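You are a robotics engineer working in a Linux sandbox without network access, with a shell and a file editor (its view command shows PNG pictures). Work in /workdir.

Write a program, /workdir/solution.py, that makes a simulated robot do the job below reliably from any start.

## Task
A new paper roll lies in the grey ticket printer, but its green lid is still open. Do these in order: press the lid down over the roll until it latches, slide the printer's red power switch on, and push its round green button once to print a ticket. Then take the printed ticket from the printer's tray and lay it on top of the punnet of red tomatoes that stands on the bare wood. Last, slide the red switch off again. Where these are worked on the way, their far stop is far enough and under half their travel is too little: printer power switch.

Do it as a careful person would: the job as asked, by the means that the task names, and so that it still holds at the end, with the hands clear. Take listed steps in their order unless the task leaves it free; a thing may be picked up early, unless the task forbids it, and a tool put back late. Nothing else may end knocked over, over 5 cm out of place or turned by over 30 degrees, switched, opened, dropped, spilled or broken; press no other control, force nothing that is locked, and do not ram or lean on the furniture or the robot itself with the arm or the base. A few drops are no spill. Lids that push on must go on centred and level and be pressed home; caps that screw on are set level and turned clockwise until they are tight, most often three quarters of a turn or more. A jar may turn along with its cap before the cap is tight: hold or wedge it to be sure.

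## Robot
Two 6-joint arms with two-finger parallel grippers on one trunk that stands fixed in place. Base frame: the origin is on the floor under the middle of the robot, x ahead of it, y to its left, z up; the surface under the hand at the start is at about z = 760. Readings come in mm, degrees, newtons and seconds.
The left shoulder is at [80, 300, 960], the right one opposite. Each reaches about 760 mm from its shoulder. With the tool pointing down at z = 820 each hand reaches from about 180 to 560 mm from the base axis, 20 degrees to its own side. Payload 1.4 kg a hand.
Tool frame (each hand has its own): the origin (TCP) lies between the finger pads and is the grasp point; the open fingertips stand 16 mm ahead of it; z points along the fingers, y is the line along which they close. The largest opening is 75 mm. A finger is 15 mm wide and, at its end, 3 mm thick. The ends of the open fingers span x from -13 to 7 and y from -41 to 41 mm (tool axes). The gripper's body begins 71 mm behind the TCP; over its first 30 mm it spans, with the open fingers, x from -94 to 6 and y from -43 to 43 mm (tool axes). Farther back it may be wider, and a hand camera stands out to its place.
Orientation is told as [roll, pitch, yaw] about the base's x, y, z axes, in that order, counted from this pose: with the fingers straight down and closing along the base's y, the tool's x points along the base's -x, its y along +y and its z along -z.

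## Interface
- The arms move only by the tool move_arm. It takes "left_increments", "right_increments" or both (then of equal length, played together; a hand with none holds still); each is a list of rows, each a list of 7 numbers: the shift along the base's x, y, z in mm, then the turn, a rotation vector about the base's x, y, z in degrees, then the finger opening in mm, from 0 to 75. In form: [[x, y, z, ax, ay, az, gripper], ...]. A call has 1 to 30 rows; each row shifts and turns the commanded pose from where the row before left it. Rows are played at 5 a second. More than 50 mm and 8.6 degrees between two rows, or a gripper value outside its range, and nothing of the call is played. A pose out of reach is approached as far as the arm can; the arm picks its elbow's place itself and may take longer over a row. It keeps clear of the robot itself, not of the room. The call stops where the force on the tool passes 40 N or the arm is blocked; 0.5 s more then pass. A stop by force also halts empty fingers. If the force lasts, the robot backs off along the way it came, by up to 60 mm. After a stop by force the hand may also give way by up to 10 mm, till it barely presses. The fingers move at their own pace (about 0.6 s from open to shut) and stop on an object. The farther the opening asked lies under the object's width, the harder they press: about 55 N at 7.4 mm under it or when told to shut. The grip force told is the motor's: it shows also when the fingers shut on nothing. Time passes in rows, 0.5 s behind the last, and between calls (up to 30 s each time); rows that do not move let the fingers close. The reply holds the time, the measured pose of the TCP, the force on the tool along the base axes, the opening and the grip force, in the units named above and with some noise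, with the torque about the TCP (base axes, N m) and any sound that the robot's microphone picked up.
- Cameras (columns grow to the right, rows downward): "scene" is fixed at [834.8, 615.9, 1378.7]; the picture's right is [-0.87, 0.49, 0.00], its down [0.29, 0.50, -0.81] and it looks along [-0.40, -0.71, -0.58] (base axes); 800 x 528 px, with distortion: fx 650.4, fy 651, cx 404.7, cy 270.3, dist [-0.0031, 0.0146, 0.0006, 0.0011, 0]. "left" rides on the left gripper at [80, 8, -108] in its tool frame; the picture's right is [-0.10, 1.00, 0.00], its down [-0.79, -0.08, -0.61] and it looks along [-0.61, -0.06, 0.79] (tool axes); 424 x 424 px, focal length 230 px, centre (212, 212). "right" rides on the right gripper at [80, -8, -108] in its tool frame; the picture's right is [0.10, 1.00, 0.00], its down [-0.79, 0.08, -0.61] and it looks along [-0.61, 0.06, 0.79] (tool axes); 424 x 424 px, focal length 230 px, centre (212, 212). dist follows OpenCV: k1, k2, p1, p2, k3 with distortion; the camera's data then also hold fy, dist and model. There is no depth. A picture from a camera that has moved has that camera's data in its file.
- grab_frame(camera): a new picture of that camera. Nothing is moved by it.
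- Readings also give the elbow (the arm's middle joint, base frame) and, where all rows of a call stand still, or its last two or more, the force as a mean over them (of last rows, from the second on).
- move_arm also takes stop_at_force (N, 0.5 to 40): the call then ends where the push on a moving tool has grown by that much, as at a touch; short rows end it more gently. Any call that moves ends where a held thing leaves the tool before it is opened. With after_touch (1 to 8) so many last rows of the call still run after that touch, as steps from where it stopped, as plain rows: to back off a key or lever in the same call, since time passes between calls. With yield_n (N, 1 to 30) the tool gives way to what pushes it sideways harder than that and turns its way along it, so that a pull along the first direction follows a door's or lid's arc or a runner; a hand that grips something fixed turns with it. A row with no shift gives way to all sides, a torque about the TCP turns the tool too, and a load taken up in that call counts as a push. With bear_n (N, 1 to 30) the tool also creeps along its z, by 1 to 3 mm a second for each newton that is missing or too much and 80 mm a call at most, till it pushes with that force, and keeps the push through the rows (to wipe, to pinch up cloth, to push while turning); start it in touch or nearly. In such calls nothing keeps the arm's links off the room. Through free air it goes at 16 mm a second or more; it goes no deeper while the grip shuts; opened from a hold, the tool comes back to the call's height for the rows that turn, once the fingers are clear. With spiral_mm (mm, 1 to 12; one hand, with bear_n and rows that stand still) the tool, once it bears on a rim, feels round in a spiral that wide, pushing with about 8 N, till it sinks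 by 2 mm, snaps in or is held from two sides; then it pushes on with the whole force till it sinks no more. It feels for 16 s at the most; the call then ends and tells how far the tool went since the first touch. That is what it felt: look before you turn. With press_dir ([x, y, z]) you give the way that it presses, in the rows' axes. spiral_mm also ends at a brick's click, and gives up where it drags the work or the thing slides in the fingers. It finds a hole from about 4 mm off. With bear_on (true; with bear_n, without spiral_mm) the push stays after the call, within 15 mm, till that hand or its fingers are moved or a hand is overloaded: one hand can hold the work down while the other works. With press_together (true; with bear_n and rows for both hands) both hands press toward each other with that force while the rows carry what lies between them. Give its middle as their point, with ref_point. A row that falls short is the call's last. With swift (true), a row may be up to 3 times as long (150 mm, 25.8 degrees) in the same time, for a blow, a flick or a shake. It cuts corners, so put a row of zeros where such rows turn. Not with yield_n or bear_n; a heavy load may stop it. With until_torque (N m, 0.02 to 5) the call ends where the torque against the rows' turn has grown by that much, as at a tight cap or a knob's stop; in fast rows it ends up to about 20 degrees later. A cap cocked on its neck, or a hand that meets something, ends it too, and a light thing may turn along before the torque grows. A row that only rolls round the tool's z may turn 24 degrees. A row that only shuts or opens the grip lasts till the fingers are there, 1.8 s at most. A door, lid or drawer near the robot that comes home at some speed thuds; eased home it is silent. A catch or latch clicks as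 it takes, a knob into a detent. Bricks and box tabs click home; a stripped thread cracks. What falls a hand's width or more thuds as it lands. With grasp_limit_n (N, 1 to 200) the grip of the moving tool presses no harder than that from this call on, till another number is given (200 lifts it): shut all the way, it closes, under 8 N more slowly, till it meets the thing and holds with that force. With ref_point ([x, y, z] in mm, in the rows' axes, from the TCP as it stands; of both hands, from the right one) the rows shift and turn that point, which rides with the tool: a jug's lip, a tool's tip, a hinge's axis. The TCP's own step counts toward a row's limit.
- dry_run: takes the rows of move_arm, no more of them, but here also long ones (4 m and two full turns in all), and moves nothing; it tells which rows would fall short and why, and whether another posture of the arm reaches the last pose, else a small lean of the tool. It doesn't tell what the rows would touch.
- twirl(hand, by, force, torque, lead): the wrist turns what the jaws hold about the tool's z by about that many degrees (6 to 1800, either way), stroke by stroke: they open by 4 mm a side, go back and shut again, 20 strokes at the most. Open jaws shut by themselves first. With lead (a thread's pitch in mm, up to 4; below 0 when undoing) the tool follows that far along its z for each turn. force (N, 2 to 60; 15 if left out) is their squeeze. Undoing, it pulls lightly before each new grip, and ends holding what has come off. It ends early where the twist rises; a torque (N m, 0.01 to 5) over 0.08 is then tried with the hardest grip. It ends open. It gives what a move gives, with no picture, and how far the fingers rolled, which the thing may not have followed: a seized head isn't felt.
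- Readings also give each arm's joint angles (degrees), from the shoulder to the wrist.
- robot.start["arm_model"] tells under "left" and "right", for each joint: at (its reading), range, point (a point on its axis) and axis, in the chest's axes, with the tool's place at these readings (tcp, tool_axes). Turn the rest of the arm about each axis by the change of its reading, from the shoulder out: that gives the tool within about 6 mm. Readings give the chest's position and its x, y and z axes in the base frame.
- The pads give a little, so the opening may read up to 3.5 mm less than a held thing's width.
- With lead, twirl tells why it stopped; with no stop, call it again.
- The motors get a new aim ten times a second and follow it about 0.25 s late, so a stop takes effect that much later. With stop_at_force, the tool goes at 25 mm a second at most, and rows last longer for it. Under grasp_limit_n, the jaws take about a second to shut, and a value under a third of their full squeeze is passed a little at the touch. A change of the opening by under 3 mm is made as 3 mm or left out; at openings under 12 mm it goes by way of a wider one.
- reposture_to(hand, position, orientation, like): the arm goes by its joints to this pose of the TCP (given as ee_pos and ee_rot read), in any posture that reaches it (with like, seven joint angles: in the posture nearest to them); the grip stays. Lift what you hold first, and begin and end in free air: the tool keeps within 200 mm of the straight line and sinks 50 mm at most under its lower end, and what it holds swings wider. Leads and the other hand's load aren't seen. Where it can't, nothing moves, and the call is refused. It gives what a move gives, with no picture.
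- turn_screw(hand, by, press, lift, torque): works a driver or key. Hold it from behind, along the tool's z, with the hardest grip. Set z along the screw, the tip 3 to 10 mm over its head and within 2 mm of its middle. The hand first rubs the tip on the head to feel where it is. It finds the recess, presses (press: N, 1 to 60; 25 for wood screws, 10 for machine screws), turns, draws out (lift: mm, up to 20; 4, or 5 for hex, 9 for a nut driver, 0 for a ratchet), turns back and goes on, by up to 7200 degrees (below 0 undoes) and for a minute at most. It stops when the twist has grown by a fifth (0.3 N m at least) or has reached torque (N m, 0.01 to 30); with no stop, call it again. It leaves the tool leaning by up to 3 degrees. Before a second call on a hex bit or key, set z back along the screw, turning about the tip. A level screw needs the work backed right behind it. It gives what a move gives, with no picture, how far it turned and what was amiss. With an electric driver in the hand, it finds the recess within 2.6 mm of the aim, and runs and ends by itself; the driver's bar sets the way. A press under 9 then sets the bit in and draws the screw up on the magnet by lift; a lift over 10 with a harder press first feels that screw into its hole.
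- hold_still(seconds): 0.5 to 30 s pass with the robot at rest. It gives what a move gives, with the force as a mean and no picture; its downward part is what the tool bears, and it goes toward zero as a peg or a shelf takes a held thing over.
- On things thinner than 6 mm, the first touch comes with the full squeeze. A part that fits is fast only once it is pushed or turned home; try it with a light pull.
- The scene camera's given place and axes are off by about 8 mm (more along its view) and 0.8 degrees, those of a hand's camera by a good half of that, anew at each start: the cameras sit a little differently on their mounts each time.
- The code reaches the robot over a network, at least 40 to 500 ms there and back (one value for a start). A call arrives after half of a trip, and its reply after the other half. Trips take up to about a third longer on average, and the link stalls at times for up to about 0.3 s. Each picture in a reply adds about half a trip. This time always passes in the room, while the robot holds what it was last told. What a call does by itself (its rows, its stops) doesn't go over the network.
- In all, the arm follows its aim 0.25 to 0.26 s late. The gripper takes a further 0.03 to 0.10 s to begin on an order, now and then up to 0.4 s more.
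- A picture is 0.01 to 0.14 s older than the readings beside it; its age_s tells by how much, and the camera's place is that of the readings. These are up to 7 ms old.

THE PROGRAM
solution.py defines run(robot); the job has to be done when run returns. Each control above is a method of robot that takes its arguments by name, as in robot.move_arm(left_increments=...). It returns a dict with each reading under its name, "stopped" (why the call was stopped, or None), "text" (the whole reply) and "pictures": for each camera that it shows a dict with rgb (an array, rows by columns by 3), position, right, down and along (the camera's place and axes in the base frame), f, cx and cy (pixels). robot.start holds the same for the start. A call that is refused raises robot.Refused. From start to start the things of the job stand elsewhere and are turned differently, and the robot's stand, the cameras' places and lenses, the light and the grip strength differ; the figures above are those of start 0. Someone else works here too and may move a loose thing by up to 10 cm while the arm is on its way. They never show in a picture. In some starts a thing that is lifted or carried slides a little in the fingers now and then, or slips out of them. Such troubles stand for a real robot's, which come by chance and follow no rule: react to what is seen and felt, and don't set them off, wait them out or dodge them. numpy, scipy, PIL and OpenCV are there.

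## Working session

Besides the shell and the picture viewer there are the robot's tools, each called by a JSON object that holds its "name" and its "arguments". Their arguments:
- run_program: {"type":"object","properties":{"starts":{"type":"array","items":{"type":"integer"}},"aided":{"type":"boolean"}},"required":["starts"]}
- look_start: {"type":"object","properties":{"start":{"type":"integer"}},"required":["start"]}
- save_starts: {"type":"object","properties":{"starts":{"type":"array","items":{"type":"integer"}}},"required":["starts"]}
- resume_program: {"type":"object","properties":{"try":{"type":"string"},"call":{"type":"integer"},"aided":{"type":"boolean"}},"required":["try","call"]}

Start 0 reads:
time_s: 0.0
left_ee_pos: [398.7, 301.2, 885.6]
left_ee_rot: [0.4, -0.4, -0.4]
left_wrist_force: [-0.4, -0.4, 0.1]
left_wrist_torque: [0.06, -0.04, -0.01]
left_gripper_width: 75.0
left_grasp_force: 0.0
left_joint angles: [0.1, 26.7, 0.0, 93.1, 59.8, 90.4, -0.3]
left_elbow: [199.0, 300.1, 1196.0]
right_ee_pos: [398.5, -300.1, 884.6]
right_ee_rot: [-0.4, -0.3, 0.4]
right_wrist_force: [-1.0, 1.0, 0.1]
right_wrist_torque: [-0.02, 0.01, -0.02]
right_gripper_width: 75.0
right_grasp_force: 0.0
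right_joint angles: [0.2, 26.8, 0.0, 93.2, 59.7, 90.4, -0.2]
right_elbow: [198.7, -299.1, 1196.1]
chest position: [-0.1, -0.1, 959.9]
chest axes: [[1.0, 0.0, 0.0], [0.0, 1.0, 0.0], [0.0, 0.0, 1.0]]
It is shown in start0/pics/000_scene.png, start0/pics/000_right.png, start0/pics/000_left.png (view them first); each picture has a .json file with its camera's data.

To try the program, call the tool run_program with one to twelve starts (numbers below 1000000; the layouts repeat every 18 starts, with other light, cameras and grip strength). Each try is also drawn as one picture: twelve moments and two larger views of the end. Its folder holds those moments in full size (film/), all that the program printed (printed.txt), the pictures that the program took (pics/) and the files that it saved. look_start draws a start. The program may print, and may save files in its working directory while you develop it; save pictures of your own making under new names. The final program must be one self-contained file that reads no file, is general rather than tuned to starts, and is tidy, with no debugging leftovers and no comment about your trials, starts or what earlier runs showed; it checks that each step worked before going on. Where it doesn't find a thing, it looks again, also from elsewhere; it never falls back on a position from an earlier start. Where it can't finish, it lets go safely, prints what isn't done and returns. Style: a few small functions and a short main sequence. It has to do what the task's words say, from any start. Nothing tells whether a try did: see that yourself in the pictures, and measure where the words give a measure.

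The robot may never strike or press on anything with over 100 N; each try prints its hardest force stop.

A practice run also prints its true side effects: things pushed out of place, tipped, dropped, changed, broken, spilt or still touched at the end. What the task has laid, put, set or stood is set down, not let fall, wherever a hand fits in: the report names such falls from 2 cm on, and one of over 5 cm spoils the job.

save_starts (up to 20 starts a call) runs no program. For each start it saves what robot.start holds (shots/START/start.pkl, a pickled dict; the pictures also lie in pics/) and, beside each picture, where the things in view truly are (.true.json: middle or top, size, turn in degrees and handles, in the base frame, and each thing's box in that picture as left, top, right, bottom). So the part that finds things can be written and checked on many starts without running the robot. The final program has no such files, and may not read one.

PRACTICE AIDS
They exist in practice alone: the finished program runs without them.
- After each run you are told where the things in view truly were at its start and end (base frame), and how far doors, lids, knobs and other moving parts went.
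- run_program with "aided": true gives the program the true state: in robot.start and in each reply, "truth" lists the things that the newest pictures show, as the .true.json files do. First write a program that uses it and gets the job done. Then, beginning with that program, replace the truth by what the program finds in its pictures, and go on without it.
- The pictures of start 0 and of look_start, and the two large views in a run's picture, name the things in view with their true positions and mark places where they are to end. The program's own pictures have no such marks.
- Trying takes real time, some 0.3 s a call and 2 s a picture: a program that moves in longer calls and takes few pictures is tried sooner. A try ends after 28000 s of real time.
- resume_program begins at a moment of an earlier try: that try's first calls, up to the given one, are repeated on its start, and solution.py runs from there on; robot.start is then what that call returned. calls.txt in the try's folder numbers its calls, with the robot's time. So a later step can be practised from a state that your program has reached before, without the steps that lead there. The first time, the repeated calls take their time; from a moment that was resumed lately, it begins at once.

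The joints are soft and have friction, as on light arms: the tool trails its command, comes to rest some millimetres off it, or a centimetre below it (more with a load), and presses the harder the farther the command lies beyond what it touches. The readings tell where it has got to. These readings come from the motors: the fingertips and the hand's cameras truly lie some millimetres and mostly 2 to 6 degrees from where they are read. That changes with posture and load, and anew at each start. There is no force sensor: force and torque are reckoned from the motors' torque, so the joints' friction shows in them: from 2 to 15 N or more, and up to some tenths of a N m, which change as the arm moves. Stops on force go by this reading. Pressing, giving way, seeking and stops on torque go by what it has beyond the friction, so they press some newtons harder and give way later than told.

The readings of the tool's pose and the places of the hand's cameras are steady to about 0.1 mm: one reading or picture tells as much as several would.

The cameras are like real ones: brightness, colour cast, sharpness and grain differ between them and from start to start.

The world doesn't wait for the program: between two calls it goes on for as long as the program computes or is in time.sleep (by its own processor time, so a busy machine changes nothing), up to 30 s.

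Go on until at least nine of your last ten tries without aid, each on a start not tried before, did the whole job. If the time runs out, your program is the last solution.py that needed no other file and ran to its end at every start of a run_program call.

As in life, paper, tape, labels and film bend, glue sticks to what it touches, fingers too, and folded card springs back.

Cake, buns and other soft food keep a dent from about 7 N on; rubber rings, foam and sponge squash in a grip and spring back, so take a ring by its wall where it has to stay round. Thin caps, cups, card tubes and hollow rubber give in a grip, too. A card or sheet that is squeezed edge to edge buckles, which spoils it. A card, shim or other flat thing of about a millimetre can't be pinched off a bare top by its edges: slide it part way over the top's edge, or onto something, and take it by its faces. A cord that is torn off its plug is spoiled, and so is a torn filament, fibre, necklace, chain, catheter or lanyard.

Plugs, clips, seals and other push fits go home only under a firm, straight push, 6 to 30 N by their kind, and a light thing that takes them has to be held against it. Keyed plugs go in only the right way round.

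```bash
cd /workdir; ls -la . start0 start0/*; cat start0/pics/*.json
```

```text
.:
total 16
drwxr-xr-x  4 agent agent 4096 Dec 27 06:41 .
drwxr-xr-x 22 root  root  4096 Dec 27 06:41 ..
drwxr-xr-x  2 agent agent 4096 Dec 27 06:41 pics
drwxr-xr-x  3 agent agent 4096 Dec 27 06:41 start0

start0:
total 12
drwxr-xr-x 3 agent agent 4096 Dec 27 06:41 .
drwxr-xr-x 4 agent agent 4096 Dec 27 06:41 ..
drwxr-xr-x 2 agent agent 4096 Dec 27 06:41 pics

start0/pics:
total 1088
drwxr-xr-x 2 agent agent   4096 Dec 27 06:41 .
drwxr-xr-x 3 agent agent   4096 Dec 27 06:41 ..
-rw-r--r-- 1 agent agent    196 Jan  1  1970 000_left.json
-rw-r--r-- 1 agent agent 219894 Jan  1  1970 000_left.png
-rw-r--r-- 1 agent agent    195 Jan  1  1970 000_right.json
-rw-r--r-- 1 agent agent 243784 Jan  1  1970 000_right.png
-rw-r--r-- 1 agent agent    273 Jan  1  1970 000_scene.json
-rw-r--r-- 1 agent agent 622820 Jan  1  1970 000_scene.png
{"position": [317.8, 308.2, 992.4], "right": [0.1037, 0.9946, 0.0083], "down": [0.7826, -0.0867, 0.6165], "along": [0.6138, -0.0574, -0.7873], "f": 229.9, "cx": 212.0, "cy": 212.0, "age_s": 0.031}{"position": [317.8, -308.9, 993.1], "right": [-0.1043, 0.9945, -0.007], "down": [0.7838, 0.0865, 0.615], "along": [0.6123, 0.0588, -0.7884], "f": 229.9, "cx": 212.0, "cy": 212.0, "age_s": 0.033}{"position": [834.8, 615.9, 1378.7], "right": [-0.8694, 0.4942, 0.0], "down": [0.2868, 0.5045, -0.8144], "along": [-0.4024, -0.708, -0.5803], "f": 650.4, "cx": 404.7, "cy": 270.3, "fy": 651.0, "dist": [-0.0031, 0.0146, 0.0006, 0.0011, 0], "model": "radial", "age_s": 0.102}
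```

View /workdir/start0/pics/000_scene.png

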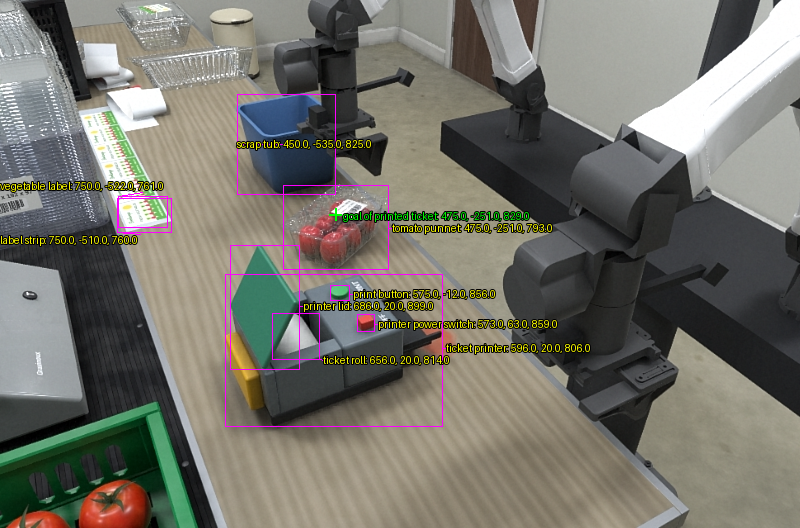

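View /workdir/start0/pics/000_right.png

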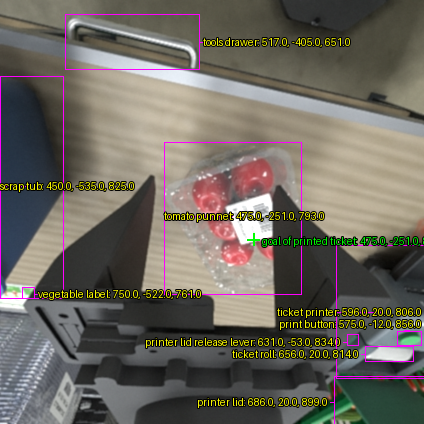

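View /workdir/start0/pics/000_left.png

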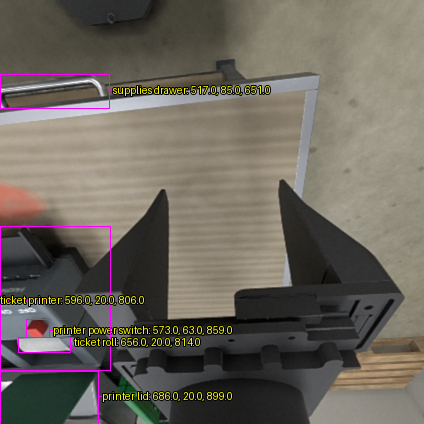

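{"name": "save_starts", "arguments": {"starts": [0,1,2,3,4,5,6,7,8,9,10,11,12,13,14,15,16,17]}}

```text
shots/0: start.pkl, pics/000_scene.true.json, pics/000_right.true.json, pics/000_left.true.json
shots/1: start.pkl, pics/000_scene.true.json, pics/000_right.true.json, pics/000_left.true.json
shots/2: start.pkl, pics/000_scene.true.json, pics/000_right.true.json, pics/000_left.true.json
shots/3: start.pkl, pics/000_scene.true.json, pics/000_right.true.json, pics/000_left.true.json
shots/4: start.pkl, pics/000_scene.true.json, pics/000_right.true.json, pics/000_left.true.json
shots/5: start.pkl, pics/000_scene.true.json, pics/000_right.true.json, pics/000_left.true.json
shots/6: start.pkl, pics/000_scene.true.json, pics/000_right.true.json, pics/000_left.true.json
shots/7: start.pkl, pics/000_scene.true.json, pics/000_right.true.json, pics/000_left.true.json
shots/8: start.pkl, pics/000_scene.true.json, pics/000_right.true.json, pics/000_left.true.json
shots/9: start.pkl, pics/000_scene.true.json, pics/000_right.true.json, pics/000_left.true.json
shots/10: start.pkl, pics/000_scene.true.json, pics/000_right.true.json, pics/000_left.true.json
shots/11: start.pkl, pics/000_scene.true.json, pics/000_right.true.json, pics/000_left.true.json
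shots/12: start.pkl, pics/000_scene.true.json, pics/000_right.true.json, pics/000_left.true.json
shots/13: start.pkl, pics/000_scene.true.json, pics/000_right.true.json, pics/000_left.true.json
shots/14: start.pkl, pics/000_scene.true.json, pics/000_right.true.json, pics/000_left.true.json
shots/15: start.pkl, pics/000_scene.true.json, pics/000_right.true.json, pics/000_left.true.json
shots/16: start.pkl, pics/000_scene.true.json, pics/000_right.true.json, pics/000_left.true.json
shots/17: start.pkl, pics/000_scene.true.json, pics/000_right.true.json, pics/000_left.true.json
```

```bash
cd /workdir; ls -R shots | head -40; nproc; free -g; python3 -c "import cv2,scipy,numpy,sys;print(cv2.__version__,scipy.__version__,numpy.__version__,sys.version)"; pip list 2>/dev/null | head -50
```

```text
shots:
0
1
10
11
12
13
14
15
16
17
2
3
4
5
6
7
8
9

shots/0:
pics
start.pkl

shots/0/pics:
000_left.json
000_left.png
000_left.true.json
000_right.json
000_right.png
000_right.true.json
000_scene.json
000_scene.png
000_scene.true.json

shots/1:
pics
start.pkl

shots/1/pics:
2
               total        used        free      shared  buff/cache   available
Mem:               3           0           3           0           0           3
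Swap:              0           0           0
4.12.0 1.16.1 2.3.5 3.13.15 (main, Aug  5 2026, 12:25:43) [GCC 15.3.0]
```

```bash
cd /workdir; cat shots/0/pics/000_scene.true.json; echo; cat shots/0/pics/000_right.true.json; echo; python3 -c "
import pickle
d=pickle.load(open('shots/0/start.pkl','rb'))
for k,v in d.items():
    if k=='pictures':
        for c,p in v.items(): print(c,{a:(b if a!='rgb' else b.shape) for a,b in p.items()})
    else: print(k,v)
"
mkdir -p w; python3 -c "
import cv2,numpy as np
for g in range(3):
    ims=[cv2.imread(f'shots/{i}/pics/000_scene.png') for i in range(6*g,6*g+6)]
    for i,im in enumerate(ims): cv2.putText(im,str(6*g+i),(10,30),0,1,(0,255,255),2)
    cv2.imwrite(f'w/m{g}.png',np.vstack([np.hstack(ims[0:2]),np.hstack(ims[2:4]),np.hstack(ims[4:6])]))
"
```

```text
{"time_s": 0.0, "things": [{"name": "printer lid", "centre": [686.0, 20.0, 899.0], "handles": [[663.0, 20.0, 936.0]], "moves": "turns", "axis": [0.0, 1.0, 0.0], "pivot": [710.0, 20.0, 857.0], "now": 59.6, "shut_open": [0.0, 105.0], "box": [230, 245, 299, 369]}, {"name": "printer power switch", "centre": [573.0, 63.0, 859.0], "moves": "slides", "axis": [0.0, -1.0, 0.0], "now": 0.0, "shut_open": [0.0, 24.0], "box": [357, 314, 374, 331]}, {"name": "print button", "centre": [575.0, -12.0, 856.0], "moves": "slides", "axis": [0.0, 0.0, -1.0], "now": -0.0, "shut_open": [0.0, 3.0], "box": [330, 285, 349, 300]}, {"name": "tomato punnet", "centre": [475.0, -251.0, 793.0], "size": [166.0, 108.0, 66.0], "yaw": -148.0, "tilt": 0, "foot_top_z": [760.0, 826.0], "box": [283, 185, 388, 269]}, {"name": "scrap tub", "centre": [450.0, -535.0, 825.0], "size": [170.0, 150.0, 130.0], "yaw": -88.0, "tilt": 0, "foot_top_z": [760.0, 890.0], "box": [237, 94, 335, 194]}, {"name": "tools drawer", "centre":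 [517.0, -405.0, 651.0], "handles": [[337.0, -405.0, 665.0]], "moves": "slides", "axis": [-1.0, 0.0, 0.0], "now": 0.0, "shut_open": [0.0, 340.0]}, {"name": "supplies drawer", "centre": [517.0, 85.0, 651.0], "handles": [[337.0, 85.0, 665.0]], "moves": "slides", "axis": [-1.0, 0.0, 0.0], "now": 0.0, "shut_open": [0.0, 340.0]}, {"name": "printer lid release lever", "centre": [631.0, -53.0, 834.0], "moves": "slides", "axis": [0.0, 0.0, -1.0], "now": -0.0, "shut_open": [0.0, 6.0]}, {"name": "ticket printer", "centre": [596.0, 20.0, 806.0], "size": [130.0, 263.0, 92.0], "yaw": -90.0, "tilt": 0, "foot_top_z": [760.0, 852.0], "box": [225, 274, 442, 426]}, {"name": "ticket roll", "centre": [656.0, 20.0, 814.0], "size": [64.0, 64.0, 74.0], "yaw": 0.0, "tilt": 90, "foot_top_z": [777.0, 850.0], "box": [272, 313, 319, 359]}, {"name": "label strip", "centre": [750.0, -510.0, 760.0], "size": [97.0, 78.0, 0.0], "yaw": -89.0, "tilt": 0, "foot_top_z": [760.0, 760.0], "box": [117, 198, 171, 232]}, {"name": "vegetable label", "centre": [750.0, -522.0, 761.0], "size": [93.0, 70.0, 0.0], "yaw": -89.0, "tilt": 0, "foot_top_z": [761.0, 761.0], "box": [118, 196, 167, 227]}]}
{"time_s": 0.0, "things": [{"name": "printer lid", "centre": [686.0, 20.0, 899.0], "handles": [[663.0, 20.0, 936.0]], "moves": "turns", "axis": [0.0, 1.0, 0.0], "pivot": [710.0, 20.0, 857.0], "now": 59.6, "shut_open": [0.0, 105.0], "box": [334, 376, 424, 424]}, {"name": "printer power switch", "centre": [573.0, 63.0, 859.0], "moves": "slides", "axis": [0.0, -1.0, 0.0], "now": 0.0, "shut_open": [0.0, 24.0]}, {"name": "print button", "centre": [575.0, -12.0, 856.0], "moves": "slides", "axis": [0.0, 0.0, -1.0], "now": -0.0, "shut_open": [0.0, 3.0], "box": [397, 331, 421, 345]}, {"name": "tomato punnet", "centre": [475.0, -251.0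, 793.0], "size": [166.0, 108.0, 66.0], "yaw": -148.0, "tilt": 0, "foot_top_z": [760.0, 826.0], "box": [164, 142, 301, 294]}, {"name": "scrap tub", "centre": [450.0, -535.0, 825.0], "size": [170.0, 150.0, 130.0], "yaw": -88.0, "tilt": 0, "foot_top_z": [760.0, 890.0], "box": [0, 76, 63, 298]}, {"name": "tools drawer", "centre": [517.0, -405.0, 651.0], "handles": [[337.0, -405.0, 665.0]], "moves": "slides", "axis": [-1.0, 0.0, 0.0], "now": 0.0, "shut_open": [0.0, 340.0], "box": [65, 14, 199, 69]}, {"name": "supplies drawer", "centre": [517.0, 85.0, 651.0], "handles": [[337.0, 85.0, 665.0]], "moves": "slides", "axis": [-1.0, 0.0, 0.0], "now": 0.0, "shut_open": [0.0, 340.0]}, {"name": "printer lid release lever", "centre": [631.0, -53.0, 834.0], "moves": "slides", "axis": [0.0, 0.0, -1.0], "now": -0.0, "shut_open": [0.0, 6.0], "box": [347, 334, 358, 345]}, {"name": "ticket printer", "centre": [596.0, 20.0, 806.0], "size": [130.0, 263.0, 92.0], "yaw": -90.0, "tilt": 0, "foot_top_z": [760.0, 852.0], "box": [336, 245, 424, 378]}, {"name": "ticket roll", "centre": [656.0, 20.0, 814.0], "size": [64.0, 64.0, 74.0], "yaw": 0.0, "tilt": 90, "foot_top_z": [777.0, 850.0], "box": [365, 346, 413, 361]}, {"name": "label strip", "centre": [750.0, -510.0, 760.0], "size": [97.0, 78.0, 0.0], "yaw": -89.0, "tilt": 0, "foot_top_z": [760.0, 760.0]}, {"name": "vegetable label", "centre": [750.0, -522.0, 761.0], "size": [93.0, 70.0, 0.0], "yaw": -89.0, "tilt": 0, "foot_top_z": [761.0, 761.0], "box": [22, 287, 34, 298]}]}
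stopped None
text time_s: 0.0
left_ee_pos: [398.7, 301.2, 885.6]
left_ee_rot: [0.4, -0.4, -0.4]
left_wrist_force: [-0.4, -0.4, 0.1]
left_wrist_torque: [0.06, -0.04, -0.01]
left_gripper_width: 75.0
left_grasp_force: 0.0
left_joint angles: [0.1, 26.7, 0.0, 93.1, 59.8, 90.4, -0.3]
left_elbow: [199.0, 300.1, 1196.0]
right_ee_pos: [398.5, -300.1, 884.6]
right_ee_rot: [-0.4, -0.3, 0.4]
right_wrist_force: [-1.0, 1.0, 0.1]
right_wrist_torque: [-0.02, 0.01, -0.02]
right_gripper_width: 75.0
right_grasp_force: 0.0
right_joint angles: [0.2, 26.8, 0.0, 93.2, 59.7, 90.4, -0.2]
right_elbow: [198.7, -299.1, 1196.1]
chest position: [-0.1, -0.1, 959.9]
chest axes: [[1.0, 0.0, 0.0], [0.0, 1.0, 0.0], [0.0, 0.0, 1.0]]
time_s 0.0
left_ee_pos [398.7, 301.2, 885.6]
left_ee_rot [0.4, -0.4, -0.4]
left_wrist_force [-0.4, -0.4, 0.1]
left_wrist_torque [0.06, -0.04, -0.01]
left_gripper_width 75.0
left_grasp_force 0.0
left_joint angles [0.1, 26.7, 0.0, 93.1, 59.8, 90.4, -0.3]
left_elbow [199.0, 300.1, 1196.0]
right_ee_pos [398.5, -300.1, 884.6]
right_ee_rot [-0.4, -0.3, 0.4]
right_wrist_force [-1.0, 1.0, 0.1]
right_wrist_torque [-0.02, 0.01, -0.02]
right_gripper_width 75.0
right_grasp_force 0.0
right_joint angles [0.2, 26.8, 0.0, 93.2, 59.7, 90.4, -0.2]
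right_elbow [198.7, -299.1, 1196.1]
chest position [-0.1, -0.1, 959.9]
chest axes [[1.0, 0.0, 0.0], [0.0, 1.0, 0.0], [0.0, 0.0, 1.0]]
scene {'position': array([ 834.8,  615.9, 1378.7]), 'right': array([-0.8694,  0.4942,  0.    ]), 'down': array([ 0.2868,  0.5045, -0.8144]), 'along': array([-0.4024, -0.708 , -0.5803]), 'f': 650.4, 'cx': 404.7, 'cy': 270.3, 'fy': 651.0, 'dist': array([-0.0031,  0.0146,  0.0006,  0.0011,  0.    ]), 'model': 'radial', 'age_s': 0.102, 'rgb': (528, 800, 3)}
right {'position': array([ 317.8, -308.9,  993.1]), 'right': array([-0.1043,  0.9945, -0.007 ]), 'down': array([0.7838, 0.0865, 0.615 ]), 'along': array([ 0.6123,  0.0588, -0.7884]), 'f': 229.9, 'cx': 212.0, 'cy': 212.0, 'age_s': 0.033, 'rgb': (424, 424, 3)}
left {'position': array([317.8, 308.2, 992.4]), 'right': array([0.1037, 0.9946, 0.0083]), 'down': array([ 0.7826, -0.0867,  0.6165]), 'along': array([ 0.6138, -0.0574, -0.7873]), 'f': 229.9, 'cx': 212.0, 'cy': 212.0, 'age_s': 0.031, 'rgb': (424, 424, 3)}
arm_model {'left': {'at': [0.06, 26.69, 0.0, 93.1, 59.81, 90.44, -0.33], 'range': [[-148.0, 173.0], [-88.0, 118.0], [0.0, 0.0], [2.0, 175.0], [-88.0, 88.0], [2.0, 178.0], [-118.0, 118.0]], 'point': [[60.0, 300.0, -40.9], [80.0, 300.0, 0.0], [80.0, 300.0, 0.0], [198.6, 299.8, 235.9], [441.0, 299.5, 166.2], [481.0, 299.5, 92.5], [441.8, 299.8, 56.9]], 'axis': [[0.0, 0.0, -1.0], [0.0011, 1.0, 0.0], [0.0, 0.0, 0.0], [0.0011, 1.0, 0.0], [0.0011, 1.0, 0.0], [1.0, -0.0011, 0.0071], [-0.0071, -0.0076, 0.9999]], 'slides': [False, False, False, False, False, False, False], 'tcp': [398.7, 301.1, -74.4], 'tool_axes': [[-1.0, 0.0069, -0.007], [0.0068, 0.9999, 0.0077], [0.0071, 0.0076, -0.9999]]}, 'right': {'at': [0.2, 26.78, 0.0, 93.23, 59.69, 90.38, -0.16], 'range': [[-148.0, 173.0], [-88.0, 118.0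], [0.0, 0.0], [2.0, 175.0], [-88.0, 88.0], [2.0, 178.0], [-118.0, 118.0]], 'point': [[60.0, -300.0, -40.9], [80.0, -299.9, 0.0], [80.0, -299.9, 0.0], [199.0, -299.5, 235.7], [441.1, -298.6, 165.1], [481.0, -298.5, 91.3], [441.7, -298.9, 55.8]], 'axis': [[0.0, 0.0, 1.0], [-0.0036, 1.0, 0.0], [0.0, 0.0, 0.0], [-0.0036, 1.0, 0.0], [-0.0036, 1.0, 0.0], [-1.0, -0.0036, -0.0053], [0.0053, -0.0066, -1.0]], 'slides': [False, False, False, False, False, False, False], 'tcp': [398.4, -300.0, -75.4], 'tool_axes': [[-1.0, -0.0064, -0.0052], [-0.0064, 1.0, -0.0066], [0.0053, -0.0066, -1.0]]}}
```

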